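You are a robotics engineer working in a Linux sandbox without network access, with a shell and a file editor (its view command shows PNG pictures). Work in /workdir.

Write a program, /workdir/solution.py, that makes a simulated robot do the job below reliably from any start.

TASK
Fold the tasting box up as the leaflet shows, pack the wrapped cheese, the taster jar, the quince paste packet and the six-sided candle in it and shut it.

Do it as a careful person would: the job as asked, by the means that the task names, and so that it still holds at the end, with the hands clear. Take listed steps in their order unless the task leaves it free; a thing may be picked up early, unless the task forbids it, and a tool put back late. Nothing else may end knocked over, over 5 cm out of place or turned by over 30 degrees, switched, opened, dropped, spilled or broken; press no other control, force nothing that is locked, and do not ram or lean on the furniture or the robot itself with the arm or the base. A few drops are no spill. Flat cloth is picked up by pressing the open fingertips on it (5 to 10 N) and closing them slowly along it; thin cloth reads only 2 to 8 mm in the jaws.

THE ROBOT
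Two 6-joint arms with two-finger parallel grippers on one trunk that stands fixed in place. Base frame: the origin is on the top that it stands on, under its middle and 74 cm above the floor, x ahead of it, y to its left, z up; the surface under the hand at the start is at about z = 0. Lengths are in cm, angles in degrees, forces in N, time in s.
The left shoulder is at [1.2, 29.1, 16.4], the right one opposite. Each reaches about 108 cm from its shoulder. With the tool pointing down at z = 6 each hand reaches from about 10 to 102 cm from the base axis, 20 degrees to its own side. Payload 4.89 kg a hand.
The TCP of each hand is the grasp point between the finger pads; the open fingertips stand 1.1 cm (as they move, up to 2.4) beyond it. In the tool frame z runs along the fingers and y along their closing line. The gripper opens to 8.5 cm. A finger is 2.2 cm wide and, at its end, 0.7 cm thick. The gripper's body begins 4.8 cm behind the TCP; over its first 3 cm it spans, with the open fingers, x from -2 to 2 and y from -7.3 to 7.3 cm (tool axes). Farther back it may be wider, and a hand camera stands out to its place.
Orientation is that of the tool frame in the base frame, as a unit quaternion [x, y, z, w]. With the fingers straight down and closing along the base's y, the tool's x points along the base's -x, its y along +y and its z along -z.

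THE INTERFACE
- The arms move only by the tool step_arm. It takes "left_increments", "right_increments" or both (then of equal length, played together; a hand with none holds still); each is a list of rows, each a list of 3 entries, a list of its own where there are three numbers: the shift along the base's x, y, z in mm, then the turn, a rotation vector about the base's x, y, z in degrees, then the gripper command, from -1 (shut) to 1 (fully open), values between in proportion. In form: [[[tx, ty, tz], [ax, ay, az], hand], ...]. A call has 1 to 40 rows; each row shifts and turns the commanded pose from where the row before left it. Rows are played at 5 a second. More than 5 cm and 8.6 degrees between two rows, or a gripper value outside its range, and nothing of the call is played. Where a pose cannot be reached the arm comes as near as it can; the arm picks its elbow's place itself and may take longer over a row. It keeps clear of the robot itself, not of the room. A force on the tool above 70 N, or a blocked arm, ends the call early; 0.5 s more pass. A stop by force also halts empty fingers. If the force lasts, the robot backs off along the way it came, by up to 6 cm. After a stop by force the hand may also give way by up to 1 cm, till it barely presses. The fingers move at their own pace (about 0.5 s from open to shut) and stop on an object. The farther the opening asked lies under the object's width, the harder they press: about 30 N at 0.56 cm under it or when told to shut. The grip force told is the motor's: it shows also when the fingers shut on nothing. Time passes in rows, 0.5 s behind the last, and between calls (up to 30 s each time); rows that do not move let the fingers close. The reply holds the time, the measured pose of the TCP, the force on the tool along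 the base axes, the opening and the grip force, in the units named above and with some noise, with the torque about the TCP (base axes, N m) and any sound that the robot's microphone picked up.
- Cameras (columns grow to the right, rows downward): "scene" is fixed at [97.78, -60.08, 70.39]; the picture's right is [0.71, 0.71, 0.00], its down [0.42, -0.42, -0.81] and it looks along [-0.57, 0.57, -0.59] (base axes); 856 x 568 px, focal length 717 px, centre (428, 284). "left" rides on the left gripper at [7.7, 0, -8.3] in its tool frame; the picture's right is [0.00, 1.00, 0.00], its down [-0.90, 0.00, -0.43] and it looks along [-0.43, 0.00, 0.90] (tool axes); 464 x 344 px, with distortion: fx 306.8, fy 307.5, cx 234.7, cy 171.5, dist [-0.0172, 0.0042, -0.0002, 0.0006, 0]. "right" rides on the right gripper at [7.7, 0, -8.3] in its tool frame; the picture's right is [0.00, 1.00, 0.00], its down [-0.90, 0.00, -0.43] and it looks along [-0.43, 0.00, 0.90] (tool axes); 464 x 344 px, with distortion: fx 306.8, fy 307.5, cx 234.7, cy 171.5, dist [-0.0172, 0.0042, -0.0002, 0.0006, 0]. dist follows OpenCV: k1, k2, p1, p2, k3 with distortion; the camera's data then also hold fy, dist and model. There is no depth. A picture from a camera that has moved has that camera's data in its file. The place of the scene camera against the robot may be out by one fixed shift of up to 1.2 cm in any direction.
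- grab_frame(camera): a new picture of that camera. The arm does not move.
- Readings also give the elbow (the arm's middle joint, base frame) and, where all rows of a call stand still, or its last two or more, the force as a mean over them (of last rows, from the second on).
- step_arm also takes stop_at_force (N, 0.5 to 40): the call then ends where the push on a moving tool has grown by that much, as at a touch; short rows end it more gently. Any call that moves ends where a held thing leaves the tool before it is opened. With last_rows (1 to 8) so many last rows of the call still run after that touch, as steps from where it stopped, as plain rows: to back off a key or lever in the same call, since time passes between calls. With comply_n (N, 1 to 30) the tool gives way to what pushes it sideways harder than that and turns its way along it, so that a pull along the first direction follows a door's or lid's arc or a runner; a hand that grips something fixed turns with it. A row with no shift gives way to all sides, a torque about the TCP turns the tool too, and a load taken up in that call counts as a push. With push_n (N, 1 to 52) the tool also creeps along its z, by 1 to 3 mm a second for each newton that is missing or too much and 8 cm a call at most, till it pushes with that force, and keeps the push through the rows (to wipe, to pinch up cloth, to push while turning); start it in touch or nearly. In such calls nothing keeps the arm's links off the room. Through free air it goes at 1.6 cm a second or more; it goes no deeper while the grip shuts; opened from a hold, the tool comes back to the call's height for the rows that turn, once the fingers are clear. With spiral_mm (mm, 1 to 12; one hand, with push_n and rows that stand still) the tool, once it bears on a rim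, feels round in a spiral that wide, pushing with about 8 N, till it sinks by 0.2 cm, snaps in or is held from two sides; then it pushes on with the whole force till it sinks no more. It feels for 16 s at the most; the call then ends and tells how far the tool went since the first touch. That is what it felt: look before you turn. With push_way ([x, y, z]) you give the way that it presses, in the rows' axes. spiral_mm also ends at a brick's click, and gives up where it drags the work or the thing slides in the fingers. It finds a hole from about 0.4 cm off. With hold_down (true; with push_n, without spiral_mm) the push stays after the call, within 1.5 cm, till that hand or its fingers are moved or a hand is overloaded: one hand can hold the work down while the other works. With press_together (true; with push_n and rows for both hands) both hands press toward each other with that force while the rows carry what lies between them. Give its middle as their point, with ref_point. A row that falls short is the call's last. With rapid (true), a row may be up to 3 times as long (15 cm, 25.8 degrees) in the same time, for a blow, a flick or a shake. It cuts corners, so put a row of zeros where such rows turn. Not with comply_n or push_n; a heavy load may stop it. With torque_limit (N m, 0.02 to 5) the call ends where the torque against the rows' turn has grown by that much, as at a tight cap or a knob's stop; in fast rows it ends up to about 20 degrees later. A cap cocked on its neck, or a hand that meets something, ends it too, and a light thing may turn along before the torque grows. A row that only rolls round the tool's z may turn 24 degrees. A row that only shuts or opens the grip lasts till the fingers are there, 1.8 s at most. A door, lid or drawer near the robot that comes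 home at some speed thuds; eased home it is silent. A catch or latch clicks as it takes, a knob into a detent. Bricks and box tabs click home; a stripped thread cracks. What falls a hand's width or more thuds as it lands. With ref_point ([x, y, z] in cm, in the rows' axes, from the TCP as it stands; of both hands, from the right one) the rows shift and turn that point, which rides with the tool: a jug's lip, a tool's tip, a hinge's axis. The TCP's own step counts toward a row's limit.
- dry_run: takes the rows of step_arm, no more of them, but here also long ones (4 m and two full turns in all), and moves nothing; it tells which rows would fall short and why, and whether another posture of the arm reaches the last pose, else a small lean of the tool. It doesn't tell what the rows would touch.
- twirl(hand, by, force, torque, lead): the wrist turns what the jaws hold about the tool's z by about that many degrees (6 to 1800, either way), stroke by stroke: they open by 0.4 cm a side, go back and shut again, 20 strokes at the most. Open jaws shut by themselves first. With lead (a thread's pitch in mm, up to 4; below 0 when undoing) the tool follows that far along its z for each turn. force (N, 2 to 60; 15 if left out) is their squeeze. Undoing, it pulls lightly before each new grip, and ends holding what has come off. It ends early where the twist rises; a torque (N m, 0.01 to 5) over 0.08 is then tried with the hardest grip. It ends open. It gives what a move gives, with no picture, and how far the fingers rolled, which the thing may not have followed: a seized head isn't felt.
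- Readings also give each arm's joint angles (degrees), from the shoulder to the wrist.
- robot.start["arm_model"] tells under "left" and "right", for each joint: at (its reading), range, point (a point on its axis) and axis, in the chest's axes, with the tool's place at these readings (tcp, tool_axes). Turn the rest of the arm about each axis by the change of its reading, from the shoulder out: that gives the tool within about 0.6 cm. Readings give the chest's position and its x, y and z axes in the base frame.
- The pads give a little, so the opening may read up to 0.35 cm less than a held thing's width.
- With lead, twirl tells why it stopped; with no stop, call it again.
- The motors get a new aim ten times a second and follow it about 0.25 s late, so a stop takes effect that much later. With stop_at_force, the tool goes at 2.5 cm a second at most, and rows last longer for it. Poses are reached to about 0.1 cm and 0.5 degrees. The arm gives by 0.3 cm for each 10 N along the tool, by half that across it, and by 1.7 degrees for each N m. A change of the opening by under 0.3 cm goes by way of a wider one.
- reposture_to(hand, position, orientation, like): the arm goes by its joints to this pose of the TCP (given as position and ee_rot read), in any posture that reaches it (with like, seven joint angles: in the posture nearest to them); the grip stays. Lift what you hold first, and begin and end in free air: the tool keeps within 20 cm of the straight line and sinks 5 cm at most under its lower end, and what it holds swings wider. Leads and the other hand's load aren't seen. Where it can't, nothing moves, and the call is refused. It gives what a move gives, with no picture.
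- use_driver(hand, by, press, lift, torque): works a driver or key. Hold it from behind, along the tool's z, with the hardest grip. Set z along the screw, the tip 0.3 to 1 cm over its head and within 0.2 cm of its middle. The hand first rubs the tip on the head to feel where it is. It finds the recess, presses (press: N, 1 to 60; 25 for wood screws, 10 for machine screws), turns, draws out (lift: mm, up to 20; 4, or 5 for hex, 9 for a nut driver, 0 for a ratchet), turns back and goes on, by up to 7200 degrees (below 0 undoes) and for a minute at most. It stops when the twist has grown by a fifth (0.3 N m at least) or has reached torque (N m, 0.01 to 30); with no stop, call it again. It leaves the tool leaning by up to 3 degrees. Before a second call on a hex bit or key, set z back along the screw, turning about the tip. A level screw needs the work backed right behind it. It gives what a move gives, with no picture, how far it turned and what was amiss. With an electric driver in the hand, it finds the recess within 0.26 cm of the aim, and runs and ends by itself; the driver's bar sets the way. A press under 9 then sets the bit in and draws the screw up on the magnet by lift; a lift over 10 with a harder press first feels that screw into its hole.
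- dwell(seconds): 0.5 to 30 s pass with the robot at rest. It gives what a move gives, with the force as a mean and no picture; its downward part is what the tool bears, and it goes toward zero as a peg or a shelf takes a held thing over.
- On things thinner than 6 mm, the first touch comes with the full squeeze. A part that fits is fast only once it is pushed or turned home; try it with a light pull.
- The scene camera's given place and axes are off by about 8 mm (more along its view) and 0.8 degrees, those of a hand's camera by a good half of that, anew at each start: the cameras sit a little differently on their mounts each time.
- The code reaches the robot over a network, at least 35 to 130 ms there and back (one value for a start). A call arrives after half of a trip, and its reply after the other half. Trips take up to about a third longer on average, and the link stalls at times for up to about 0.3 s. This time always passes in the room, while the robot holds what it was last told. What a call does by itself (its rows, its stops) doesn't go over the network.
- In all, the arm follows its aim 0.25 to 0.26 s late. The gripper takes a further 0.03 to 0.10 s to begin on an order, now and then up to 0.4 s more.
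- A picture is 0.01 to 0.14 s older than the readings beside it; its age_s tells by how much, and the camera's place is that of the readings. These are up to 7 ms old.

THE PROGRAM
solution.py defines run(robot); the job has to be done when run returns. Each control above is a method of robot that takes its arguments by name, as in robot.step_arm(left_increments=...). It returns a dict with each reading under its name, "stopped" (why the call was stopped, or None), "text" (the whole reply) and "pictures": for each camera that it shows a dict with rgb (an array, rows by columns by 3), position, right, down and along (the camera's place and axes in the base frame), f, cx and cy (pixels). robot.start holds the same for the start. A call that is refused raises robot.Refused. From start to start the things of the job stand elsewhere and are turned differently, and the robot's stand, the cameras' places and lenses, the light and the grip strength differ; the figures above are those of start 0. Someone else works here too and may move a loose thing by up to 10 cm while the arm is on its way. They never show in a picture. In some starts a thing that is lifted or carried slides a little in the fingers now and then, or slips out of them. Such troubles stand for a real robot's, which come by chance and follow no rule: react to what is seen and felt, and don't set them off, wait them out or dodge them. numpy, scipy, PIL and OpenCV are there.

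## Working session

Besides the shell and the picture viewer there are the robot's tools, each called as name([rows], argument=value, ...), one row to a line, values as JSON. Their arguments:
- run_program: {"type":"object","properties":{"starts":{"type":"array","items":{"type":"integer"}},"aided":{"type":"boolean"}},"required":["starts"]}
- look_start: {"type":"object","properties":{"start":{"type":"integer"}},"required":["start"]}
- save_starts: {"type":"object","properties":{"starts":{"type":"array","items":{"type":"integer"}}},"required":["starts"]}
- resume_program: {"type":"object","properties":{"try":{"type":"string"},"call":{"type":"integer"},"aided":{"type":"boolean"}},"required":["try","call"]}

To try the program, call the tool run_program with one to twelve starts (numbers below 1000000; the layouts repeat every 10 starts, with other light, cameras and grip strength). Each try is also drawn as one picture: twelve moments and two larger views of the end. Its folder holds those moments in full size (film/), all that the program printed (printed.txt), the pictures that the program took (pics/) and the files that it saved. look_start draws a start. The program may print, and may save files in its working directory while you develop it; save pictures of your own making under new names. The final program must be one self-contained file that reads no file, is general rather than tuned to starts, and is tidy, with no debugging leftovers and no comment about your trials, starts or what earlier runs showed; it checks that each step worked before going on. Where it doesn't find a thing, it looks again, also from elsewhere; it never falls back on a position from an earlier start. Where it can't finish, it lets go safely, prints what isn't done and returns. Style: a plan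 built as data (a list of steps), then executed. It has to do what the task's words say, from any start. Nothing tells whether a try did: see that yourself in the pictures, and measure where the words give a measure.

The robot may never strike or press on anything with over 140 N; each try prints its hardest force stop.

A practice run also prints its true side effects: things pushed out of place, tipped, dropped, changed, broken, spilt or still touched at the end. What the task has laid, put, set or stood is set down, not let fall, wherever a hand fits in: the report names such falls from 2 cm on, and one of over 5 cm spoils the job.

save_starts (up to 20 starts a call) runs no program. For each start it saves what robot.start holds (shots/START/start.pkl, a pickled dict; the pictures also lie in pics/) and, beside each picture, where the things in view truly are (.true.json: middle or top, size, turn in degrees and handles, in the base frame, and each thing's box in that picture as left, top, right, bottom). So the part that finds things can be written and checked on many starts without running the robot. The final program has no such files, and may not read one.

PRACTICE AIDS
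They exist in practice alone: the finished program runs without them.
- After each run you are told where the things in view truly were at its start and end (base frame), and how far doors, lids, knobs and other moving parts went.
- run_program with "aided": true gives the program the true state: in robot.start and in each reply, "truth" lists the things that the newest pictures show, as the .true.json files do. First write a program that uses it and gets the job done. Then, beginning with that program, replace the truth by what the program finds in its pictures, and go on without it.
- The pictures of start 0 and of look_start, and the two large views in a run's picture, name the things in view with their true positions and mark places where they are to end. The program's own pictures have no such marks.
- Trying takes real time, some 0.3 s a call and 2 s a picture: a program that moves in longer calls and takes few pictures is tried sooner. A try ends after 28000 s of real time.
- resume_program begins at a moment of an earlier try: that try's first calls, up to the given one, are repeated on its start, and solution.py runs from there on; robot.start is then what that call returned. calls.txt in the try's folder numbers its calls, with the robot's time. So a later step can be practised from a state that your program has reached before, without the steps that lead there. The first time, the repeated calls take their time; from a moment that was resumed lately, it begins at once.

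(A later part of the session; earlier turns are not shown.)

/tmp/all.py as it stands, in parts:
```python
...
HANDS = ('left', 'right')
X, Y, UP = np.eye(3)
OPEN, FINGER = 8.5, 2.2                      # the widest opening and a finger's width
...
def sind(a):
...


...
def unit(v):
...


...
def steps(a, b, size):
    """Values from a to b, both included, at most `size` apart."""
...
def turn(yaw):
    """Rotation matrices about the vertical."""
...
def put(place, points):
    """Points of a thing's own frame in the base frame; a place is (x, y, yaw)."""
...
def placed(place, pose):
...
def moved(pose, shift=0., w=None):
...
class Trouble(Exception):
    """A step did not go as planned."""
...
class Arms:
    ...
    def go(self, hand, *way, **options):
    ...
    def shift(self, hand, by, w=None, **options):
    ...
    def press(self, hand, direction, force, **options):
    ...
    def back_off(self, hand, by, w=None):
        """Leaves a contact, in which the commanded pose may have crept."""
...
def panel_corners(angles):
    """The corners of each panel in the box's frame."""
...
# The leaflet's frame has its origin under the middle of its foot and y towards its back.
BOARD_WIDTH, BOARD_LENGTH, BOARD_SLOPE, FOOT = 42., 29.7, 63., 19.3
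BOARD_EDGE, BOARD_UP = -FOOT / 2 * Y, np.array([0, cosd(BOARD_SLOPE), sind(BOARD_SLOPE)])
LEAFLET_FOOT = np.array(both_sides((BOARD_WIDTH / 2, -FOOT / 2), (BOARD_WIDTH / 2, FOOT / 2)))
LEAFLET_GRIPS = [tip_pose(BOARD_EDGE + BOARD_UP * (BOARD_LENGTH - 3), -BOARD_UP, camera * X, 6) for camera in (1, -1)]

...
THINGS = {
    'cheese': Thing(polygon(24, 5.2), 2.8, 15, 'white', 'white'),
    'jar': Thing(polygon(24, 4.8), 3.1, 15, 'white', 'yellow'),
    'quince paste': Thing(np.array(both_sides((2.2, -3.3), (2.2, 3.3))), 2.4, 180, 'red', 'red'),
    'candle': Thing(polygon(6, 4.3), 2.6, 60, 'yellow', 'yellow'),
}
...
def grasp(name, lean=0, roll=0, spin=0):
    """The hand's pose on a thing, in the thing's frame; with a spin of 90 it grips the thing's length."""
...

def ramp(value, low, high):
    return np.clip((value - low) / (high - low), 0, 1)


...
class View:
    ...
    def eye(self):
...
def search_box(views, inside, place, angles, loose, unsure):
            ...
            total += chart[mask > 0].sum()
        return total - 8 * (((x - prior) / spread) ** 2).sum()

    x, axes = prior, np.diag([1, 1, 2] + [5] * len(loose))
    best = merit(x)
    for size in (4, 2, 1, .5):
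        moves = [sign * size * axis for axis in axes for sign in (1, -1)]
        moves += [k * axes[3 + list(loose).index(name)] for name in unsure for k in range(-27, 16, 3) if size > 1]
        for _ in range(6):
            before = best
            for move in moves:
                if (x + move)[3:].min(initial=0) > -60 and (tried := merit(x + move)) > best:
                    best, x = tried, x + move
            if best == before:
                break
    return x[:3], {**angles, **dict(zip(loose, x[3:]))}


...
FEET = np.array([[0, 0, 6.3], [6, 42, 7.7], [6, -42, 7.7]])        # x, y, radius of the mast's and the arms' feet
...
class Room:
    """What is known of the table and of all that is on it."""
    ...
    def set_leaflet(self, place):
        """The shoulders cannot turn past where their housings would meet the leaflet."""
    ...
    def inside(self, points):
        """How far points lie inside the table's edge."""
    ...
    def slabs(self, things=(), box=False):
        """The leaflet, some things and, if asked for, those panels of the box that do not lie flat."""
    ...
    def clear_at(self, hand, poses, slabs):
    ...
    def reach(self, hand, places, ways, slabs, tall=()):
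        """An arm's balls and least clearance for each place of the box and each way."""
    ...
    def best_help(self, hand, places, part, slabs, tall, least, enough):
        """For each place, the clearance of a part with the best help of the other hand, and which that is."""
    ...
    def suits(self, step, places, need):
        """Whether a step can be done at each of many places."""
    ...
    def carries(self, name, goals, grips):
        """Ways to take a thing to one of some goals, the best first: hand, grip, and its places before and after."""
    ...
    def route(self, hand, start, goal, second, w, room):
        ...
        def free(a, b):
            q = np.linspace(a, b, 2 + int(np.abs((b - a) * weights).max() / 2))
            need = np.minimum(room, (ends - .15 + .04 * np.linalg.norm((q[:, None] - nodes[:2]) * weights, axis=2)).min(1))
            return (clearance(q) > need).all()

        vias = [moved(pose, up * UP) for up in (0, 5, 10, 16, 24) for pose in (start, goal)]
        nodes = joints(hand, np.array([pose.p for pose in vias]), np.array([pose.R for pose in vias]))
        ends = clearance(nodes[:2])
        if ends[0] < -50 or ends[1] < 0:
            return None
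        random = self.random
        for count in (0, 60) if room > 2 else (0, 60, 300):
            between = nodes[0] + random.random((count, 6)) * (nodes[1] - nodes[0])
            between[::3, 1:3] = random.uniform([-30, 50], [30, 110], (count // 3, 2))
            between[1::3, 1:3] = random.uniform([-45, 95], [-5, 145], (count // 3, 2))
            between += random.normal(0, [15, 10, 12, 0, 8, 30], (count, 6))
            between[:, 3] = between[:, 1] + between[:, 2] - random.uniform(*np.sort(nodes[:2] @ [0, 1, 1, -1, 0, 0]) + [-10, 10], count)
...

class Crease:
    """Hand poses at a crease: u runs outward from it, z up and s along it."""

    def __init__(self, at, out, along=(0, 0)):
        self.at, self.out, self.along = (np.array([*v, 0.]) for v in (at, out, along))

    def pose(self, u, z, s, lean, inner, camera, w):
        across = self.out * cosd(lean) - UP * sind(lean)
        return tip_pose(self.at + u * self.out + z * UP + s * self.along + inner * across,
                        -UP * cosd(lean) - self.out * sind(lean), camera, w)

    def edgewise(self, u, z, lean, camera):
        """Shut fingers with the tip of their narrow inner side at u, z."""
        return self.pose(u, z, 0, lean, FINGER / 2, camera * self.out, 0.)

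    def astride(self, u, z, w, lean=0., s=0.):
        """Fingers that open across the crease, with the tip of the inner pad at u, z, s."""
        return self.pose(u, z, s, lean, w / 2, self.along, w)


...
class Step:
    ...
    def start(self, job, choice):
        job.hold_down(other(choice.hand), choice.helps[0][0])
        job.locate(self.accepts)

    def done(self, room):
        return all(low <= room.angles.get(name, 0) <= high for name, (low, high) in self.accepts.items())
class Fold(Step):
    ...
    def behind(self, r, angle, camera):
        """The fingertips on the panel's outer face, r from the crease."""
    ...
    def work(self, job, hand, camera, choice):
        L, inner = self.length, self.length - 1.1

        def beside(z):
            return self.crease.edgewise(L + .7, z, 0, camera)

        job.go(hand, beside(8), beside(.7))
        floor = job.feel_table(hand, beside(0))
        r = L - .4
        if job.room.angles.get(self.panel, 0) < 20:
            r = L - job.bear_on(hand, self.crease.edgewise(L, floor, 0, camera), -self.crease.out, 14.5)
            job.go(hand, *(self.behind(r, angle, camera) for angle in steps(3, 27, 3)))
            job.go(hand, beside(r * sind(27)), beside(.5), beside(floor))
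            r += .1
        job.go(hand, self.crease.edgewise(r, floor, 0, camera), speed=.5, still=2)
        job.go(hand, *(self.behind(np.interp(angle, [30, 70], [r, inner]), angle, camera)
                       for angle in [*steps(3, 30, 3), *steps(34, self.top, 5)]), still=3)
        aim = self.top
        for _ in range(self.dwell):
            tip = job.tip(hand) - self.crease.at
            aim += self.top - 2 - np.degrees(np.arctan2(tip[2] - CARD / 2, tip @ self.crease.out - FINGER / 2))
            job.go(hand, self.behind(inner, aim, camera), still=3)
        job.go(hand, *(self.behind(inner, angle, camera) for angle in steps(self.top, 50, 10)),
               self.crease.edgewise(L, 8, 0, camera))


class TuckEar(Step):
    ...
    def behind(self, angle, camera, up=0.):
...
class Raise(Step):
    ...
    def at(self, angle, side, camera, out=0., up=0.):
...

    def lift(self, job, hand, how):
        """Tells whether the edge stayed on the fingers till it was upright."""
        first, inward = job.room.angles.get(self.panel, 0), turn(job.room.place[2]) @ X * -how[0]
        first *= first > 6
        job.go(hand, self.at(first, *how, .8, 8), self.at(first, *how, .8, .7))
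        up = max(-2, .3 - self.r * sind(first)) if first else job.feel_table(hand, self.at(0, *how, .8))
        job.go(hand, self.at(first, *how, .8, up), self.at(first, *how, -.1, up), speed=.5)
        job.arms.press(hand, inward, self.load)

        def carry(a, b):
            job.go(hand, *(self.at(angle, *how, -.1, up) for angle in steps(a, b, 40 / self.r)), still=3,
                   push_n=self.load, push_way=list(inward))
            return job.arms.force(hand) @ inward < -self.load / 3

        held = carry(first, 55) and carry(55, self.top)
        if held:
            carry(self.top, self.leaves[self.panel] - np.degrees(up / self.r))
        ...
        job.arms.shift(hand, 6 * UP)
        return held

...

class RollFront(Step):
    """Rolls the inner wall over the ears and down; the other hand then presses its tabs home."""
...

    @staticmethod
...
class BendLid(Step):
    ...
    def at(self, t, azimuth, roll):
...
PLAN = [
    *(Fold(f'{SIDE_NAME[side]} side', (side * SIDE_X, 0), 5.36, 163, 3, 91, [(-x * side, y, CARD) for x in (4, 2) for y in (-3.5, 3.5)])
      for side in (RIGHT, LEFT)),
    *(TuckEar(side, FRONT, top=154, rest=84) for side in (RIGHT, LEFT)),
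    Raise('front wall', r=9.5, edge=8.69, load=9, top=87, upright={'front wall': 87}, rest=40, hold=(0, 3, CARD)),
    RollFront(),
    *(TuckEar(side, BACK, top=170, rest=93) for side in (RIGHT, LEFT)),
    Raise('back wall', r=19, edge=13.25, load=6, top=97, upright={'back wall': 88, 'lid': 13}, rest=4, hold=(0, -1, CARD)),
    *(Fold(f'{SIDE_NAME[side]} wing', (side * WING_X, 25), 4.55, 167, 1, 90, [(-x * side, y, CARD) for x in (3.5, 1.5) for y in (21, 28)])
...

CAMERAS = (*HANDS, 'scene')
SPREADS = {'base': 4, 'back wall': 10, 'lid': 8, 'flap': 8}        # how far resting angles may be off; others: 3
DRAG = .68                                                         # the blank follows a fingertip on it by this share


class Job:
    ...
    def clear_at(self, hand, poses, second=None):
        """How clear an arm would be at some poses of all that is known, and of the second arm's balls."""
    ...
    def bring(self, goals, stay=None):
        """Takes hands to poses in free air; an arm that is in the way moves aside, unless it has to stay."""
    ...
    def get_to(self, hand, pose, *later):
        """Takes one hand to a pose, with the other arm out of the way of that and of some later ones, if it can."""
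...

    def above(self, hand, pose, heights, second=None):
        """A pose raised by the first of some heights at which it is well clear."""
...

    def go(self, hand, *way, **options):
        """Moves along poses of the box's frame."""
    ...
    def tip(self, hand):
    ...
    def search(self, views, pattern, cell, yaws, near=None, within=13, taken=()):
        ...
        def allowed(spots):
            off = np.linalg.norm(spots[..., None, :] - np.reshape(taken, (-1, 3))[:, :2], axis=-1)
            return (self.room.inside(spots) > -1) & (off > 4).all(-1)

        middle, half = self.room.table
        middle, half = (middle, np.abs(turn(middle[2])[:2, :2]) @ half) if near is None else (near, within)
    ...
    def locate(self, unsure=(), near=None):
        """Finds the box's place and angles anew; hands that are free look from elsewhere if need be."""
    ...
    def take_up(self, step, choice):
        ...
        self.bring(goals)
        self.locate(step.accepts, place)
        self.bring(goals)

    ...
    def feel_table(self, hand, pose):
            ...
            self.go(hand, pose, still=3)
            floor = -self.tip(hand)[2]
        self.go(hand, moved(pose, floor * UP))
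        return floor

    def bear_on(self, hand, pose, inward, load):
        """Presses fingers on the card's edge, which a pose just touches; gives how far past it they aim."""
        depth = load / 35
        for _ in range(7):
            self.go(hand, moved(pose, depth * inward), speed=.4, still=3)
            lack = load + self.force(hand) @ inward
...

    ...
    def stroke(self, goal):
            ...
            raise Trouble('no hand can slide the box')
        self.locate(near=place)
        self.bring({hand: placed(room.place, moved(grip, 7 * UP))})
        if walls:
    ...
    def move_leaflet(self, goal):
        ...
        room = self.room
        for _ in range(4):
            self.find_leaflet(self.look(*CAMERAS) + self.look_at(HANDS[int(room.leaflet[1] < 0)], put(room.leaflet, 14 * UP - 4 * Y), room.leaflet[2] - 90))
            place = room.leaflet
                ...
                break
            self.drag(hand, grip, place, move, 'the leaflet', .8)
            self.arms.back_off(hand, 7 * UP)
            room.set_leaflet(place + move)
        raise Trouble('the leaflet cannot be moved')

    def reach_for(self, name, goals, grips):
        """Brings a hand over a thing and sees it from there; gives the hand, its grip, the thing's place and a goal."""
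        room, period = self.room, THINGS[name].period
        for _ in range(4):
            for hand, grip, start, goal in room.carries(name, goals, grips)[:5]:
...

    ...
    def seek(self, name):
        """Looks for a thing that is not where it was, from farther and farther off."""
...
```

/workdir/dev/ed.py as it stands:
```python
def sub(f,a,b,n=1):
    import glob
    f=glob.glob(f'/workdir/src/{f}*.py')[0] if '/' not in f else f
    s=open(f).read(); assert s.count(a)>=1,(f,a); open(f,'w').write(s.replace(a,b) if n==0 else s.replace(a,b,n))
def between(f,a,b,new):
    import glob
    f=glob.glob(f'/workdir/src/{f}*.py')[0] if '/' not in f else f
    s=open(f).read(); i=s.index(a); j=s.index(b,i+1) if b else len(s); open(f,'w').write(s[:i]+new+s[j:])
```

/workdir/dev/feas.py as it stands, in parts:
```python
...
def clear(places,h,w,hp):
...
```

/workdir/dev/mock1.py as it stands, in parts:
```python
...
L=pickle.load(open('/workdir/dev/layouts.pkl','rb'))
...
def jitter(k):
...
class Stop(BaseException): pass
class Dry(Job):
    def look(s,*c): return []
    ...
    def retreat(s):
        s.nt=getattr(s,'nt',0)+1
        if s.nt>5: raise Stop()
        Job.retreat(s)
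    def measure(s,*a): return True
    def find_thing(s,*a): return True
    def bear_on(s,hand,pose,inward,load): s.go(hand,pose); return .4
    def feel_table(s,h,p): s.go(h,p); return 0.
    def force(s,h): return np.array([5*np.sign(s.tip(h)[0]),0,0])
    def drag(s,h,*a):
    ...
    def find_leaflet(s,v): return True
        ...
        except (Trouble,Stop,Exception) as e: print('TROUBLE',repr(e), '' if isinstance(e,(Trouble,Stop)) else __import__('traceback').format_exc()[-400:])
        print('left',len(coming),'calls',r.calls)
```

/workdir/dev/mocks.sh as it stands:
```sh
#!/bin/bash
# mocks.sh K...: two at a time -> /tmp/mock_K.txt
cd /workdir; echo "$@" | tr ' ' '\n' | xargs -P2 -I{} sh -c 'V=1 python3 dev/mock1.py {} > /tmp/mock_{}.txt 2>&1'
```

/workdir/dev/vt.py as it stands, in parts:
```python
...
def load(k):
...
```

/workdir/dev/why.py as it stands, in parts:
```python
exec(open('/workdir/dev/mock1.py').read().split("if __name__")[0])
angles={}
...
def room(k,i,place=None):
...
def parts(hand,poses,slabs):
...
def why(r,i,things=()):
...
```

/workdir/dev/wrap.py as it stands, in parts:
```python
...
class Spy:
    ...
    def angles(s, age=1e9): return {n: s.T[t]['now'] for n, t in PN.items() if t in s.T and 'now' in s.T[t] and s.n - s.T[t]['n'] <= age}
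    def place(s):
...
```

```bash
cd /workdir; cat > /tmp/p1.py <<'E'
exec(open('/workdir/dev/ed.py').read())
sub('c_',"42., 29.7, 63., 19.3","42., 30.4, 60., 19.3")
sub('c_',"-BOARD_UP, camera * X, 6)","-BOARD_UP, camera * X, OPEN)")
sub('e_',"if ends[0] < -50 or ends[1] < 0:","if not (ends[0] > -50 and ends[1] >= 0):")
# skim
sub('g_',"""            floor = -self.tip(hand)[2]
        self.go(hand, moved(pose, floor * UP))
        return floor
""","""            floor = -self.tip(hand)[2]
        return floor

    def skim(self, hand, pose, inward):
        \"\"\"Comes up to the card's edge, which a pose just touches, clear of the table: fingertips would judder on it.\"\"\"
        self.go(hand, *(moved(pose, up * UP - out * inward) for out, up in ((.7, .17), (.1, .17), (.1, .08), (.1, 0))), speed=.3)
""")
sub('g_',"self.go(hand, moved(pose, depth * inward), speed=.4, still=3)","self.go(hand, moved(pose, depth * inward), speed=CREEP, still=3)")
sub('g_',"self.locate(step.accepts, place)\n        self.bring(goals)","self.locate(near=place)\n        self.bring(goals)")
sub('f_',"        job.locate(self.accepts)\n\n    def done","        job.measure(job.look(*CAMERAS), ())\n\n    def done")
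sub('g_',"CAMERAS = (*HANDS, 'scene')\n","")
sub('d_',"def ramp(","CAMERAS = (*HANDS, 'scene')\n\n\ndef ramp(")
sub('f_',"class Crease:","CREEP = .09                 # cm a row, for fingertips that are on the table\n\n\nclass Crease:")
between('f_',"        r = L - .4\n","        job.go(hand, *(self.behind(np.interp","""        edge, r = self.crease.edgewise(L, floor, 0, camera), L - .4
        job.skim(hand, edge, -self.crease.out)
        if job.room.angles.get(self.panel, 0) < 20:
            r = L - job.bear_on(hand, edge, -self.crease.out, 14.5)
            job.go(hand, *(self.behind(r, angle, camera) for angle in steps(3, 27, 3)))
            job.go(hand, beside(r * sind(27)), beside(.8))
            job.skim(hand, edge, -self.crease.out)
            r += .1
        job.go(hand, self.crease.edgewise(r, floor, 0, camera), speed=CREEP, still=2)
""")
between('f_',"    def lift(self, job, hand, how):","class RollFront",'''    def lift(self, job, hand, how, first, load):
        """Takes the edge where it stands at a first angle; tells whether it stayed on the fingers till it was upright."""
        inward = -how[0] * X
        way = turn(job.room.place[2]) @ inward
        job.go(hand, self.at(first, *how, .7, 8), self.at(first, *how, .7, .7))
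        up = max(-2, .3 - self.r * sind(first)) if first else job.feel_table(hand, self.at(0, *how, .7))
        job.skim(hand, self.at(first, *how, 0, up), inward)
        job.go(hand, self.at(first, *how, -.1, up), speed=CREEP)
        job.arms.press(hand, way, load)

        def felt():
            return job.force(hand) @ inward < -load / 3

        def carry(a, b, pace):
            job.go(hand, *(self.at(angle, *how, -.1, up) for angle in steps(a, b, np.degrees(pace / self.r))), still=3,
                   push_n=load, push_way=list(way))
            return felt()

        held = felt() and carry(first, 40, .4) and carry(40, 62, .4) and carry(62, self.top, .6)
        if held:
            carry(self.top, self.leaves[self.panel] - np.degrees(up / self.r), .7)
        job.arms.back_off(hand, way * (abs(job.tip(hand)[0]) - self.edge - FINGER / 2 - 1.2))
        job.arms.shift(hand, 6 * UP)
        return held

    def work(self, job, hand, how, choice):
        for again in range(3):
            first = job.room.angles.get(self.panel, 0)
            if self.lift(job, hand, how, min(first, 38) * (first > 10 and again < 2), self.load + again):
                return
            job.measure(job.look(*CAMERAS), list(self.accepts))
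        raise Trouble(f'the {self.panel} slips off the fingers')


''')
sub('f_',"r=19, edge=13.25, load=6,","r=19, edge=13.25, load=6.5,")
# things
sub('g_',"""            off = np.linalg.norm(spots[..., None, :] - np.reshape(taken, (-1, 3))[:, :2], axis=-1)
            return (self.room.inside(spots) > -1) & (off > 4).all(-1)

""","""            off = np.linalg.norm(spots[..., None, :] - barred[:, :2], axis=-1) - barred[:, 2]
            return (self.room.inside(spots) > -1) & (off > 1.5).all(-1)

        barred = np.vstack([FEET, *((x, y, 2.5) for x, y, _ in taken)])
""")
between('g_',"        room, period = self.room, THINGS[name].period\n","    def carry(",'''        room, period, sure = self.room, THINGS[name].period, False
        for _ in range(4):
            for hand, grip, start, goal in room.carries(name, goals, grips)[:5]:
                wide = placed(start, moved(grip, w=OPEN))
                overs = [moved(wide, height * unit(UP - slant * wide.R[:, 2])) for slant in (3, 1, 0) for height in (15, 12, 10)]
                if self.get_to(hand, self.clearest(hand, overs),
                               *(placed(place, moved(grip, up * UP)) for place in (start, goal) for up in (0, 12))):
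                    break
            else:
                return None
            seen = self.find_thing(name, self.look(hand), start) or sure
            if not seen:
                self.seek(name)
            sure = np.linalg.norm((room.things[name] - start)[:2]) < 1.5
            if seen and sure:
                spin = (room.things[name][2] - start[2] + period / 2) % period - period / 2
                return hand, grip, np.array([*room.things[name][:2], start[2] + spin]), goal
        raise Trouble(f'the {name} does not stay put')

''')
between('g_',"    def above(","    def go(",'''    def clearest(self, hand, poses, second=None):
        """The first of some poses that is well clear."""
        return poses[np.minimum(self.clear_at(hand, poses, second), 2.4).argmax()]

    def above(self, hand, pose, heights, second=None):
        return self.clearest(hand, [moved(pose, height * UP) for height in heights], second)

''')
sub('g_',"""            self.drag(hand, grip, place, move, 'the leaflet', .8)
            self.arms.back_off(hand, 7 * UP)
            room.set_leaflet(place + move)
""","""            try:
                self.drag(hand, grip, place, move, 'the leaflet', .8)
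                self.arms.back_off(hand, 7 * UP)
                room.set_leaflet(place + move)
            except Trouble as trouble:
                print(trouble)
                self.retreat()
""")
sub('g_',"""        for _ in range(4):
            self.find_leaflet(""","""        for _ in range(6):
            self.find_leaflet(""")
sub('/workdir/dev/mock1.py',"return np.array([5*np.sign(s.tip(h)[0]),0,0])","return np.array([6*np.sign(s.tip(h)[0]),0,0])")
E
python3 /tmp/p1.py; bash dev/mocks.sh 0 1 2 3 4 5 6 7 8 9; python3 dev/ms.py 0 1 2 3 4 5 6 7 8 9
```

```text
0 R L R s R R s p R s R L R s R L L p R R L R s L1.6 s L1.3 <left 0 calls 366> t 995 noroute 2
1 p s L R s L s R R R L s L L L R L p L p L p L L L s L1.7{'room right': 0.3} <left 0 calls 385> t 1082 noroute 1
2 L s R R R L L L L s L L L L p R R R R L s L <left 0 calls 329> t 913 noroute 2
3 R p s L R p s R R s R L s L L R p s L L L L L L s L{'room right': -0.2} s L <left 0 calls 383> t 1069 noroute 3
4 L s R R R1.7 R s R1.5 L L p s L R L L L L p L L L s L <left 0 calls 346> t 947 noroute 1
5 R L R R R R p s R L R s R L R L L L L s L1.1(cpu38) LF s L LF <left 0 calls 363> t 967 noroute 3
6 L s L R R R p R L p s L L L L L L L L L L s L <left 0 calls 337> t 899 noroute 0
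7 R p s L R s R L R L L s L L L L L p L L p L L s L <left 0 calls 356> t 949 noroute 3
8 LF s s L L s L L L s L R R s R R R R p L L p L L R s L LF <left 0 calls 389> t 1091 noroute 3
9 R L R s R R p R s R1.1{'arms': -0.0} L L1.3 s R L L R R L R s L1.5(cpu29) s L1.6 <left 0 calls 352> t 952 noroute 1
```

```bash
cd /workdir; cat > /tmp/w1.py <<'E'
exec(open('/workdir/dev/why.py').read())
import matplotlib
E
python3 -c "import matplotlib" ; cat > /tmp/w1.py <<'E'
exec(open('/workdir/dev/why.py').read())
for k in map(int,sys.argv[2:]):
  if k>9: L[k]=jitter(k)
  for i in eval(sys.argv[1]):
    r=room(k,i); st=PLAN[i]; t=time.time()
    xs=np.arange(-4,70,3); ys=np.arange(-60,61,4)
    print(k,st.name,'leaflet',r.leaflet,'place',r.place)
    base=round(r.place[2]/180)*180
    out=[]
    for yaw in range(-180,180,30):
        P=np.array([(x,y,base+yaw) for x in xs for y in ys],float); ok=r.suits(st,P,1.5)
        out.append(f'{yaw}:{ok.sum()}'+(f'@{P[ok][:,:2].mean(0).round()}' if ok.any() else ''))
    print('  ',' '.join(out),round(time.time()-t))
E
python3 /tmp/w1.py 16,17 5 25 & python3 /tmp/w1.py 16,17 9 48 > /tmp/o2; wait; cat /tmp/o2
```

```text
5 fold the lid forward leaflet [19.1 14.2 85. ] place [48.5 -5.1  3.4]
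   -180:15@[45.  3.] -150:21@[48.  5.] -120:5@[50.  0.] -90:0 -60:0 -30:0 0:1@[ 38. -36.] 30:0 60:0 90:1@[ 35. -20.] 120:0 150:0 4
5 shut the box leaflet [19.1 14.2 85. ] place [48.5 -5.1  3.4]
   -180:3@[ 49. -13.] -150:3@[45. -7.] -120:0 -90:0 -60:0 -30:0 0:0 30:0 60:0 90:0 120:0 150:0 2
25 fold the lid forward leaflet [14.9  3.  88.2] place [ 48.3 -15.6  11.4]
   -180:12@[41. -6.] -150:26@[45. -5.] -120:14@[46. -5.] -90:0 -60:0 -30:0 0:0 30:0 60:0 90:0 120:0 150:0 4
25 shut the box leaflet [14.9  3.  88.2] place [ 48.3 -15.6  11.4]
   -180:0 -150:0 -120:0 -90:0 -60:0 -30:0 0:0 30:0 60:0 90:0 120:0 150:0 2
9 fold the lid forward leaflet [17.9  1.4 89. ] place [ 48.8 -20.9  -7.7]
   -180:82@[48.  2.] -150:69@[47.  5.] -120:30@[50. -4.] -90:0 -60:2@[48.  8.] -30:7@[ 46. -11.] 0:21@[ 47. -15.] 30:5@[ 54. -12.] 60:0 90:0 120:0 150:9@[52.  3.] 4
9 shut the box leaflet [17.9  1.4 89. ] place [ 48.8 -20.9  -7.7]
   -180:13@[ 49. -13.] -150:33@[ 48. -18.] -120:0 -90:0 -60:0 -30:0 0:1@[ 47. -40.] 30:0 60:0 90:0 120:0 150:0 2
48 fold the lid forward leaflet [ 40.1   3.1 -91.7] place [   8.2   25.8 -182.4]
   -180:0 -150:3@[50. 40.] -120:0 -90:1@[ 2. 20.] -60:0 -30:0 0:0 30:1@[53. 40.] 60:0 90:0 120:1@[ 41. -36.] 150:3@[ 52. -39.] 2
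48 shut the box leaflet [ 40.1   3.1 -91.7] place [   8.2   25.8 -182.4]
   -180:3@[55. 37.] -150:0 -120:0 -90:0 -60:0 -30:0 0:0 30:0 60:0 90:0 120:0 150:0 1Traceback (most recent call last):
  File "<string>", line 1, in <module>
    import matplotlib
ModuleNotFoundError: No module named 'matplotlib'
```

```bash
cd /workdir; cat > /tmp/w2.py <<'E'
exec(open('/workdir/dev/why.py').read())
def det(k,i,place,leaf=None):
    r=room(k,i,place); 
    if leaf is not None: r.set_leaflet(np.array(leaf,float))
    st=PLAN[i]; sl=r.slabs(); print('--',k,i,place)
    for v in st.options:
        p=v.parts[0]
        print(' ',v.how,[h[0]+':'+parts(h,[placed(r.place,x) for x in p.way],sl) for h in HANDS],len(p.helps),[round(float(r.best_help(h,r.place[None],p,sl,st.tall,-5,4)[0][0]),1) for h in HANDS])
    for hp in p.helps[:8]: print('    help',hp[0].R[:,2],hp[0].R[:,0],[h[0]+':'+parts(h,[placed(r.place,x) for x in hp],sl) for h in HANDS])
det(9,17,(47,-10,0)); det(9,17,(52,-10,-20)); det(5,17,(50,-10,0)); det(5,16,(50,-10,0))
E
python3 /tmp/w2.py
```

```text
-- 9 17 (47, -10, 0)
  (1, 0) ['l:joint(0, 5)=0.9', 'r:slab(0, 5)=-1.9'] 6 [-99.0, -99.0]
  (-1, 0) ['l:slab(1, 3)=1.1', 'r:slab(0, 5)=-1.9'] 6 [-0.0, -99.0]
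  (1, -30) ['l:joint(2, 5)=-0.7', 'r:unreach'] 6 [-99.0, -99.0]
  (-1, -30) ['l:slab(1, 3)=0.6', 'r:unreach'] 6 [-1.1, -99.0]
  (1, 30) ['l:slab(1, 4)=0.3', 'r:slab(0, 5)=4.4'] 6 [0.3, -99.0]
  (-1, 30) ['l:slab(1, 4)=0.3', 'r:slab(0, 5)=4.4'] 6 [0.3, -99.0]
    help [ 0.   0.8 -0.6] [ 1. -0. -0.] ['l:unreach', 'r:slab(0, 1)=3.1']
    help [ 0.   0.8 -0.6] [-1.  0.  0.] ['l:unreach', 'r:slab(0, 1)=3.1']
    help [ 0.4  0.7 -0.6] [ 0.9 -0.5  0. ] ['l:unreach', 'r:joint(0, 5)=-0.7']
    help [ 0.4  0.7 -0.6] [-0.9  0.5  0. ] ['l:unreach', 'r:joint(3, 2)=3.0']
    help [-0.4  0.7 -0.6] [ 0.9  0.5 -0. ] ['l:unreach', 'r:slab(0, 1)=3.3']
    help [-0.4  0.7 -0.6] [-0.9 -0.5  0. ] ['l:unreach', 'r:slab(0, 1)=3.3']
-- 9 17 (52, -10, -20)
  (1, 0) ['l:joint(2, 5)=-1.6', 'r:unreach'] 6 [-99.0, -99.0]
  (-1, 0) ['l:slab(1, 3)=0.2', 'r:unreach'] 6 [-0.5, -99.0]
  (1, -30) ['l:slab(3, 4)=-1.9', 'r:unreach'] 6 [-1.9, -99.0]
  (-1, -30) ['l:slab(3, 4)=-1.9', 'r:unreach'] 6 [-1.9, -99.0]
  (1, 30) ['l:slab(1, 3)=-0.2', 'r:slab(0, 5)=-3.6'] 6 [-0.2, -6.0]
  (-1, 30) ['l:slab(1, 3)=-0.2', 'r:slab(0, 5)=-3.6'] 6 [-0.2, -6.0]
    help [ 0.   0.8 -0.6] [ 1. -0. -0.] ['l:unreach', 'r:joint(3, 5)=0.6']
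    help [ 0.   0.8 -0.6] [-1.  0.  0.] ['l:unreach', 'r:slab(0, 1)=3.2']
    help [ 0.4  0.7 -0.6] [ 0.9 -0.5  0. ] ['l:joint(2, 5)=4.0', 'r:joint(0, 2)=0.7']
    help [ 0.4  0.7 -0.6] [-0.9  0.5  0. ] ['l:mast(0, 0)=4.9', 'r:joint(0, 2)=0.7']
    help [-0.4  0.7 -0.6] [ 0.9  0.5 -0. ] ['l:unreach', 'r:slab(0, 1)=3.1']
    help [-0.4  0.7 -0.6] [-0.9 -0.5  0. ] ['l:unreach', 'r:slab(0, 1)=3.1']
-- 5 17 (50, -10, 0)
  (1, 0) ['l:slab(0, 3)=-1.3', 'r:slab(0, 6)=0.6'] 6 [-99.0, -99.0]
  (-1, 0) ['l:slab(0, 3)=-1.3', 'r:slab(0, 6)=0.6'] 6 [-1.3, -99.0]
  (1, -30) ['l:slab(0, 3)=-2.7', 'r:unreach'] 6 [-99.0, -99.0]
  (-1, -30) ['l:slab(0, 3)=-2.7', 'r:unreach'] 6 [-2.7, -99.0]
  (1, 30) ['l:slab(0, 3)=-3.7', 'r:joint(1, 4)=6.7'] 6 [-3.7, -99.0]
  (-1, 30) ['l:slab(0, 3)=-3.7', 'r:joint(1, 4)=6.7'] 6 [-3.7, -99.0]
    help [ 0.   0.8 -0.6] [ 1. -0. -0.] ['l:unreach', 'r:joint(2, 5)=6.2']
    help [ 0.   0.8 -0.6] [-1.  0.  0.] ['l:unreach', 'r:joint(2, 4)=8.5']
    help [ 0.4  0.7 -0.6] [ 0.9 -0.5  0. ] ['l:unreach', 'r:joint(0, 5)=-0.9']
    help [ 0.4  0.7 -0.6] [-0.9  0.5  0. ] ['l:unreach', 'r:joint(3, 2)=4.6']
    help [-0.4  0.7 -0.6] [ 0.9  0.5 -0. ] ['l:unreach', 'r:table(3, 28)=8.9']
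    help [-0.4  0.7 -0.6] [-0.9 -0.5  0. ] ['l:unreach', 'r:table(3, 28)=8.9']
-- 5 16 (50, -10, 0)
  (90, 180) ['l:slab(1, 3)=-3.8', 'r:unreach'] 7 [-3.8, -99.0]
  (90, 130) ['l:slab(1, 3)=-3.8', 'r:unreach'] 7 [-3.8, -99.0]
  (90, 230) ['l:slab(1, 3)=-3.8', 'r:unreach'] 7 [-3.8, -99.0]
  (55, 180) ['l:slab(1, 3)=-4.5', 'r:unreach'] 7 [-4.5, -99.0]
  (55, 130) ['l:slab(1, 3)=-4.5', 'r:unreach'] 7 [-4.5, -99.0]
  (55, 230) ['l:slab(1, 3)=-4.5', 'r:unreach'] 7 [-4.5, -99.0]
  (125, 180) ['l:slab(1, 3)=-3.5', 'r:unreach'] 7 [-3.5, -99.0]
  (125, 130) ['l:slab(1, 3)=-3.5', 'r:unreach'] 7 [-3.5, -99.0]
  (125, 230) ['l:slab(1, 3)=-3.5', 'r:unreach'] 7 [-99.0, -99.0]
    help [ 0.   0.3 -0.9] [-0.  -0.9 -0.3] ['l:slab(0, 5)=0.6', 'r:table(0, 29)=8.3']
    help [ 0.4  0.4 -0.8] [-0.6 -0.6 -0.6] ['l:slab(0, 5)=4.2', 'r:table(0, 29)=4.9']
    help [ 0.4  0.4 -0.8] [0.6 0.6 0.6] ['l:slab(0, 5)=4.2', 'r:joint(0, 2)=5.5']
    help [ 0.   0.6 -0.8] [-0.  -0.8 -0.6] ['l:slab(0, 6)=-4.3', 'r:table(0, 29)=4.9']
    help [ 0.   0.6 -0.8] [0.  0.8 0.6] ['l:slab(0, 6)=-4.3', 'r:table(0, 28)=7.3']
    help [-0.4  0.4 -0.8] [ 0.6 -0.6 -0.6] ['l:unreach', 'r:table(0, 29)=4.9']
    help [-0.4  0.4 -0.8] [-0.6  0.6  0.6] ['l:unreach', 'r:table(0, 28)=7.3']
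```

```bash
cd /workdir; for k in 31 60 61 53 68; do grep -v "no route" /tmp/mock_$k.txt | cut -c1-110 | grep -v -E "^  (fold|tuck)" | head -12; done; cat > /tmp/w3.py <<'E'
exec(open('/workdir/dev/why.py').read())
for k in (31,60,61,53,68): d=jitter(k); print(k,d)
E
python3 /tmp/w3.py; cat dev/lay.py | head -30
```

```text
prepare 2.2 [[106, 30], [20, 10], [15, 11], [15, 11], [48, 48, 48, 48], [25, 72, 25, 72], [8, 4], [8, 4], [28,
== 31
survey 72 {}
     stroke [ 53.  -21.1  -5. ] -> [ 53.  -18.1  -5. ] goal [ 53.  -18.1  -5. ]
     stroke [ 53.  -18.1  -5. ] -> [ 53.   -3.1 -50. ] goal [ 53.   -3.1 -50. ]
     park candle [ 51.1  28.7 159.7] -> [33. 36.  0.]
     stroke [ 53.   -3.1 -50. ] -> [ 51.   -0.1 -20. ] goal [ 51.   -0.1 -20. ]
  roll the inner wall over a right 2.5 t=418 cpu 5 
pack the cheese: the cheese cannot be moved to a better place
pack the cheese: the cheese cannot be moved to a better place
     stroke [ 51.   -0.1 -20. ] -> [ 47.   -0.1 -20. ] goal [ 47.   -0.1 -20. ]
pack the cheese: the cheese cannot be moved to a better place
prepare 1.8 [[106, 30], [20, 10], [15, 11], [15, 11], [48, 48, 48, 48], [25, 72, 25, 72], [8, 4], [8, 4], [28,
== 60
survey 72 {'room right': -2.1}
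     stroke [ 46.3 -20.1  -7.2] -> [ 46.3 -14.1  -7.2] goal [ 46.3 -14.1  -7.2]
     stroke [ 46.3 -14.1  -7.2] -> [ 50.3  15.9 -67.2] goal [ 50.3  15.9 -67.2]
     stroke [ 50.3  15.9 -67.2] -> [ 50.3  15.9 -29.7] goal [ 50.3  15.9 -29.7]
  roll the inner wall over a right 3.6 t=419 cpu 2 
     stroke [ 50.3  15.9 -29.7] -> [ 44.3  -2.1 -14.7] goal [ 44.3  -2.1 -14.7]
     park cheese [ 29.7 -47.6  44.6] -> [ 36. -36.   0.]
  pack the cheese            left 4.0 t=756 cpu 1 
pack the jar: the jar cannot be moved to a better place
pack the jar: the jar cannot be moved to a better place
prepare 3.5 [[106, 30], [20, 10], [15, 11], [15, 11], [48, 48, 48, 48], [25, 72, 25, 72], [8, 4], [8, 4], [28,
== 61
survey 76 {}
     stroke [49.2 -2.  16.6] -> [45.2 -2.   9.1] goal [45.2 -2.   9.1]
  roll the inner wall over a right 2.3 t=353 cpu 5 
     stroke [45.2 -2.   9.1] -> [ 41.2  -2.  -50.9] goal [ 41.2  -2.  -50.9]
     stroke [ 41.2  -2.  -50.9] -> [ 39.2 -20.  -20.9] goal [ 39.2 -20.  -20.9]
  pack the cheese            left 4.0 t=674 cpu 0 
  pack the jar               left 4.0 t=694 cpu 0 
  pack the quince paste      left 4.0 t=715 cpu 0 
pack the candle: the candle cannot be moved to a better place
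pack the candle: the candle cannot be moved to a better place
prepare 1.7 [[106, 30], [20, 10], [15, 11], [15, 11], [48, 48, 48, 48], [25, 72, 25, 72], [8, 4], [8, 4], [28,
== 53
survey 77 {}
     park cheese [ 22.4 -23.5 119.9] -> [-24. -21.   0.]
     park jar [   1.3  -22.9 -205.4] -> [-27.  -9.  90.]
     stroke [ 13.5   2.4 -13.6] -> [ 19.8  -4.7 -13.6] goal [ 21.5  -6.6 -13.6]
     stroke [ 19.8  -4.7 -13.6] -> [ 21.5  -6.6 -13.6] goal [ 21.5  -6.6 -13.6]
     stroke [ 21.5  -6.6 -13.6] -> [23.5 -9.6  1.4] goal [23.5 -9.6  1.4]
     stroke [23.5 -9.6  1.4] -> [23.5 -0.6  1.4] goal [23.5 -0.6  1.4]
     leaflet [-29.9  21.1  95.9] -> [-25.9  45.1  95.9]
roll the inner wall over and click its tabs home: there is no room for it
roll the inner wall over and click its tabs home: there is no room for it
prepare 1.7 [[106, 30], [20, 10], [15, 11], [15, 11], [48, 48, 48, 48], [25, 72, 25, 72], [8, 4], [8, 4], [28,
== 68
survey 75 {}
     leaflet [ 40.2   7.4 -91. ] -> [ 52.2  39.4 -91. ]
fold up the right side: there is no room for it
fold up the right side: there is no room for it
fold up the right side: there is no room for it
fold up the right side: there is no room for it
fold up the right side: there is no room for it
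fold up the right side: there is no room for it
TROUBLE Stop() 
left 18 calls 33
31 {'table': (array([30.2, -8. , 90. ]), array([65. , 36.7])), 'leaflet': array([ 20.1, -10.5,  94.1]), 'place': array([ 53. , -21.1,  -5. ]), 'things': {'cheese': array([  55.7,  -55. , -103.5]), 'jar': array([ 36.1, -54.2, -91.5]), 'quince paste': array([ 44.5, -51.3, 217.3]), 'candle': array([ 51.1,  28.7, 159.7])}}
60 {'table': (array([27.5, -7.6,  0.7]), array([35.4, 65.9])), 'leaflet': array([15.9, -8.4, 90.1]), 'place': array([ 46.3, -20.1,  -7.2]), 'things': {'cheese': array([ 29.7, -47.6,  44.6]), 'jar': array([  40.4,  -51.7, -272.5]), 'quince paste': array([ 23.8, -41.4, -77.2]), 'candle': array([ 30.9,  26.9, 245.4])}}
61 {'table': (array([26. ,  4.6, 90. ]), array([65. , 36.7])), 'leaflet': array([15.2,  4. , 86.3]), 'place': array([49.2, -2. , 16.6]), 'things': {'cheese': array([  36.8,  -44.1, -217.6]), 'jar': array([ 34. , -33.2, -11.2]), 'quince paste': array([ 52.1, -34.7,  86.2]), 'candle': array([ 41.5,  46.6, 282.2])}}
53 {'table': (array([-5.7, 14. , 89.7]), array([65.3, 35.7])), 'leaflet': array([-29.9,  21.1,  95.9]), 'place': array([ 13.5,   2.4, -13.6]), 'things': {'cheese': array([ 22.4, -23.5, 119.9]), 'jar': array([   1.3,  -22.9, -205.4]), 'quince paste': array([ -8.4, -18.3, 169.5]), 'candle': array([ 13.4,  54.5, 173.3])}}
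68 {'table': (array([28. , 21.8, 89.3]), array([65.9, 37. ])), 'leaflet': array([ 40.2,   7.4, -91. ]), 'place': array([  12.9,   35.1, -177.7]), 'things': {'cheese': array([-3. , 59.8, 37.7]), 'jar': array([33.6, 47.8, 93.1]), 'quince paste': array([ 14.9,  66.6, -48.7]), 'candle': array([ -3.1, -25.2, -89.1])}}
import pickle,sys
for f in ('src/a_geometry.py','src/c_box.py','src/d_sight.py'): exec(open('/workdir/'+f).read())
exec(open('/workdir/dev/vt.py').read().split("if __name__")[0].split('\n',2)[2])
NAMES={'cheese':'wrapped cheese','jar':'taster jar','quince paste':'quince paste packet','candle':'six-sided candle'}
def draw(table,leaflet,place,angles,things,S=3,extra=(),title=''):
    I=np.full((170*S,130*S,3),255,'u1')
    px=lambda P:np.int32(np.column_stack([(np.asarray(P)[:,0]+45)*S,(85-np.asarray(P)[:,1])*S]))
    tb,hf=table; cv2.fillConvexPoly(I,px(put(tb,[[a*hf[0],b*hf[1],0] for a,b in((1,1),(1,-1),(-1,-1),(-1,1))])),(200,200,150))
    for x,y,r in ([0,0,6.3],[6,42,7.7],[6,-42,7.7]): cv2.circle(I,tuple(map(int,px([[x,y]])[0])),int(r*S),(60,60,60),-1)
    if leaflet is not None:
        cv2.polylines(I,[px(put(leaflet,[[21,0,0],[21,19.3,0],[-21,19.3,0],[-21,0,0]]))],True,(0,0,0),1); cv2.polylines(I,[px(put(leaflet,[[21,0,0],[-21,0,0]]))],False,(0,0,255),2)
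    for n,c in panel_corners(angles).items(): cv2.fillConvexPoly(I,px(put(place,c)),(110,160,200)); cv2.polylines(I,[px(put(place,c))],True,(40,60,90),1)
    for n,p in things.items():
        cv2.fillConvexPoly(I,px(put(p,np.column_stack([THINGS[n].outline,0*THINGS[n].outline[:,0]]))),dict(c=(255,255,255),j=(0,120,200),q=(0,0,220))[n[0]] if n!='candle' else (0,220,240))
    for P,c in extra: cv2.polylines(I,[px(P)],True,c,1)
    cv2.putText(I,title,(3,14),0,.5,(0,0,0),1)
    return I
if __name__=='__main__':
    L={}; ims=[]
    for k in range(10):
        V,T,fixes=load(k); tp=true_place(T); V=V[:12]
        tb=find_table(V); lf=T.get('leaflet'); print(k,tb,lf)
        lf=(*lf['centre'][:2],lf['yaw']) if lf else {3:(-26,14,90)}.get(k)
        if k==5: lf=(19.1,14.2,85); tp=np.array([48.5,-5.1,3.4])
        lf=np.array([*put(lf,[0,-9.65,0])[:2],lf[2]]) if lf else None
        th={n:np.array([*T[m]['centre'][:2],T[m]['yaw']+(90 if n=='quince paste' else 0)]) for n,m in NAMES.items()}
        L[k]=dict(table=tb,leaflet=lf,place=tp,things=th); ims.append(draw(tb,lf,tp,{},th,title=str(k)))
    pickle.dump(L,open('dev/layouts.pkl','wb'))
    cv2.imwrite('v/a.png',cv2.vconcat([cv2.hconcat(ims[:5]),cv2.hconcat(ims[5:])]))
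```

```bash
cd /workdir; python3 - <<'E'
exec(open('/workdir/dev/ed.py').read())
sub('/workdir/dev/mock1.py',"        print('left',len(coming)","        pickle.dump((vars(j.room),len(PLAN)-len(coming)),open(f'/tmp/fail_{k}.pkl','wb'))\n        print('left',len(coming)")
sub('/workdir/dev/mock1.py',"if s.nt>5: raise Stop()","if s.nt>int(os.environ.get('NT',5)): raise Stop()")
E
cat >> dev/why.py <<'E'
def failed(k):
    r=Room(); v,i=pickle.load(open(f'/tmp/fail_{k}.pkl','rb')); vars(r).update(v); return r,i
def draw(r,marks=(),S=3,title=''):
    I=np.full((170*S,130*S,3),255,'u1')
    px=lambda P:np.int32(np.column_stack([(np.asarray(P)[:,0]+45)*S,(85-np.asarray(P)[:,1])*S]))
    tb,hf=r.table; cv2.fillConvexPoly(I,px(put(tb,[[a*hf[0],b*hf[1],0] for a,b in((1,1),(1,-1),(-1,-1),(-1,1))])),(200,200,150))
    for x,y,q in FEET: cv2.circle(I,tuple(map(int,px([[x,y]])[0])),int(q*S),(60,60,60),-1)
    for lf,c in ((r.leaflet,(0,0,255)),):
        cv2.polylines(I,[px(put(lf,LEAFLET_FOOT@np.eye(3)[:2]))],True,(0,0,0),1); cv2.polylines(I,[px(put(lf,[[21,-9.6,0],[-21,-9.6,0]]))],False,c,2)
    for n,c in panel_corners(r.angles).items(): cv2.fillConvexPoly(I,px(put(r.place,c)),(110,160,200)); cv2.polylines(I,[px(put(r.place,c))],True,(40,60,90),1)
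    for n,p in r.things.items(): cv2.fillConvexPoly(I,px(put(p,THINGS[n].outline@np.eye(3)[:2])),dict(c=(255,255,255),j=(0,120,200),q=(0,0,220))[n[0]] if n!='candle' else (0,220,240))
    for P,c,q in marks:
        for p in (px(P) if len(P) else []): cv2.circle(I,tuple(map(int,p)),q,c,1)
    cv2.putText(I,title,(3,14),0,.5,(0,0,0),1); return I
E
NT=0 bash dev/mocks.sh 31 60 61 53; python3 dev/ms.py 31 60 61 53 | cut -c1-250
cat > /tmp/w4.py <<'E'
exec(open('/workdir/dev/why.py').read())
ims=[]
for k in (31,60,61,53):
    r,i=failed(k); P=np.array([(x,y,0) for x in range(-30,80,3) for y in range(-84,85,3)],float); P=P[r.inside(P)>0]; M=[]
    for h,c,q in (('left',(255,0,0),1),('right',(0,0,255),3)):
        ok=np.any([r.reach(h,P+[0,0,a],[[moved(grasp('jar'),10*UP),grasp('jar')]],r.slabs())[1][:,0]>2 for a in (0,90,180,270)],0); M.append((P[ok],c,q))
    ims.append(draw(r,M,title=f'{k} {i}'))
cv2.imwrite('v/a.png',np.hstack(ims))
E
python3 /tmp/w4.py
```

```text
31 s L R s R R R p s R L L L L L L <pack the cheese: the cheese cannot be moved to a better place> <TROUBLE Stop()> <left 6 calls 261> t 710 noroute 3
60 {'room right': -3.3} s L R p s L1.7 s R L L L s L1.7 L L s R L p L <pack the jar: the jar cannot be moved to a better place> <TROUBLE Stop()> <left 5 calls 301> t 817 noroute 2
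61 R L R R1.5 R s R s R p s L L R L R R R L <pack the candle: the candle cannot be moved to a better place> <TROUBLE Stop()> <left 3 calls 292> t 775 noroute 1
53 p p s s L s R1.5 R s R1.7 R LF <roll the inner wall over and click its tabs home: there is no room for it> <TROUBLE Stop()> <left 13 calls 163> t 425 noroute 1
```

View /workdir/v/a.png

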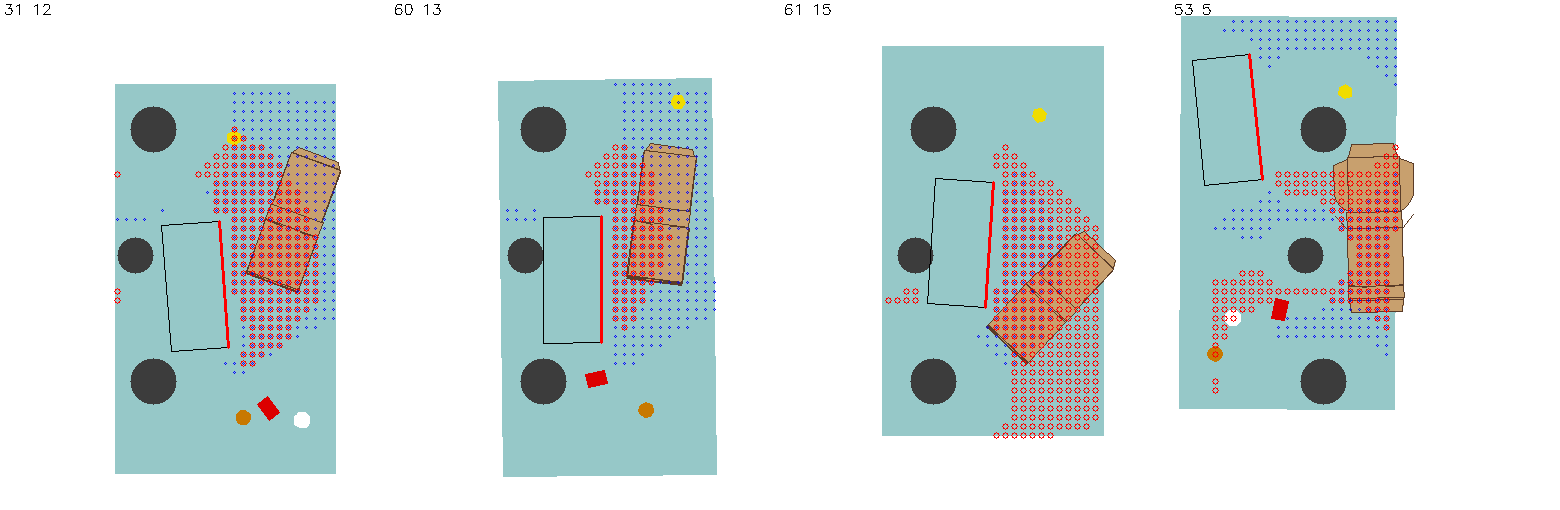

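```bash
cd /workdir; cat > /tmp/w5.py <<'E'
exec(open('/workdir/dev/why.py').read())
r,i=failed(53); st=PLAN[i]
for yaw in range(-180,180,30):
    P=np.array([(x,y,yaw) for x in range(-30,34,2) for y in range(-50,70,3)],float); ok=r.suits(st,P,.9); print(yaw,ok.sum(),P[ok][:,:2].astype(int).tolist()[:12])
r.place=np.array([23.5,-5,20]); why(r,i)
E
python3 /tmp/w5.py
```

```text
-180 0 []
-150 7 [[-30, -26], [-30, -23], [-30, -20], [-30, -17], [-30, -14], [-28, -14], [-28, -11]]
-120 3 [[-30, -11], [-30, -8], [-28, -8]]
-90 10 [[-8, -20], [-6, -20], [-6, -17], [-4, -20], [-4, -17], [-2, -20], [-2, -17], [0, -17], [2, -17], [4, -17]]
-60 0 []
-30 1 [[20, 19]]
0 0 []
30 0 []
60 0 []
90 23 [[-30, -11], [-30, -8], [-30, 7], [-30, 10], [-28, -11], [-28, -8], [-28, 7], [-28, 10], [-26, -11], [-26, -8], [-26, 7], [-26, 10]]
120 3 [[2, -23], [2, -20], [10, -14]]
150 0 []
roll the inner wall over and click its tabs home rests -0.3 sweep 15.0
  1: l slab(0, 1)=8.3 help [0.9]; l table(0, 28)=8.7 help [4.]; r joint(3, 5)=0.7 help [-99.]; r joint(0, 5)=1.8 help [1.8]; 
  -1: l mast(0, 0)=6.1 help [-4.8]; l slab(0, 1)=8.3 help [4.]; r joint(3, 2)=3.8 help [2.1]; r joint(0, 2)=5.7 help [4.]; 
```

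```bash
cd /workdir; for k in 10 11 19; do echo s$k; grep -E "^==|leaflet=" runs/050_start$k/log.txt | grep -B1 "leaflet=" | sed 's/ F(.*|/ |/' | sed -E 's/(cheese|jar|quince paste|candle)=\([^)]*\)//g' | cut -c1-170 | head -14; done
```

```text
s10
2 4s survey<survey L8 tip(-5.51,8.00,43.90) w8.53 | at=(50.6,-12.3,-15.0)     leaflet=(17.6,1.6,13.3,89.0)  
--
== 15 pack the candle at call 472
475 849s carry<pack L4 tip(-29.96,58.84,7.48) w6.31 | leaflet=(17.7,1.6,13.3,89.0)  
476 852s carry<pack L13 tip(-29.82,58.96,1.41) w6.31 | leaflet=(18.2,1.7,13.3,87.0)  
s11
2 4s survey<survey L7 tip(-4.47,11.09,43.77) w8.53 | at=(52.5,-8.8,4.0)     leaflet=(16.5,-2.3,13.3,89.0)  
--
== 12 pack the cheese at call 517
524 944s travel<carry R14 tip(3.96,-29.89,9.28) w5.17 | at=(40.9,-0.5,-16.8) tilt1 leaflet=(18.9,-2.9,13.3,95.0)  
s19
33 84s travel<bring R34 tip(-9.43,27.36,30.91) w8.52 | at=(48.8,-20.9,-7.7) leaflet=(17.9,1.4,13.3,89.0)  
```

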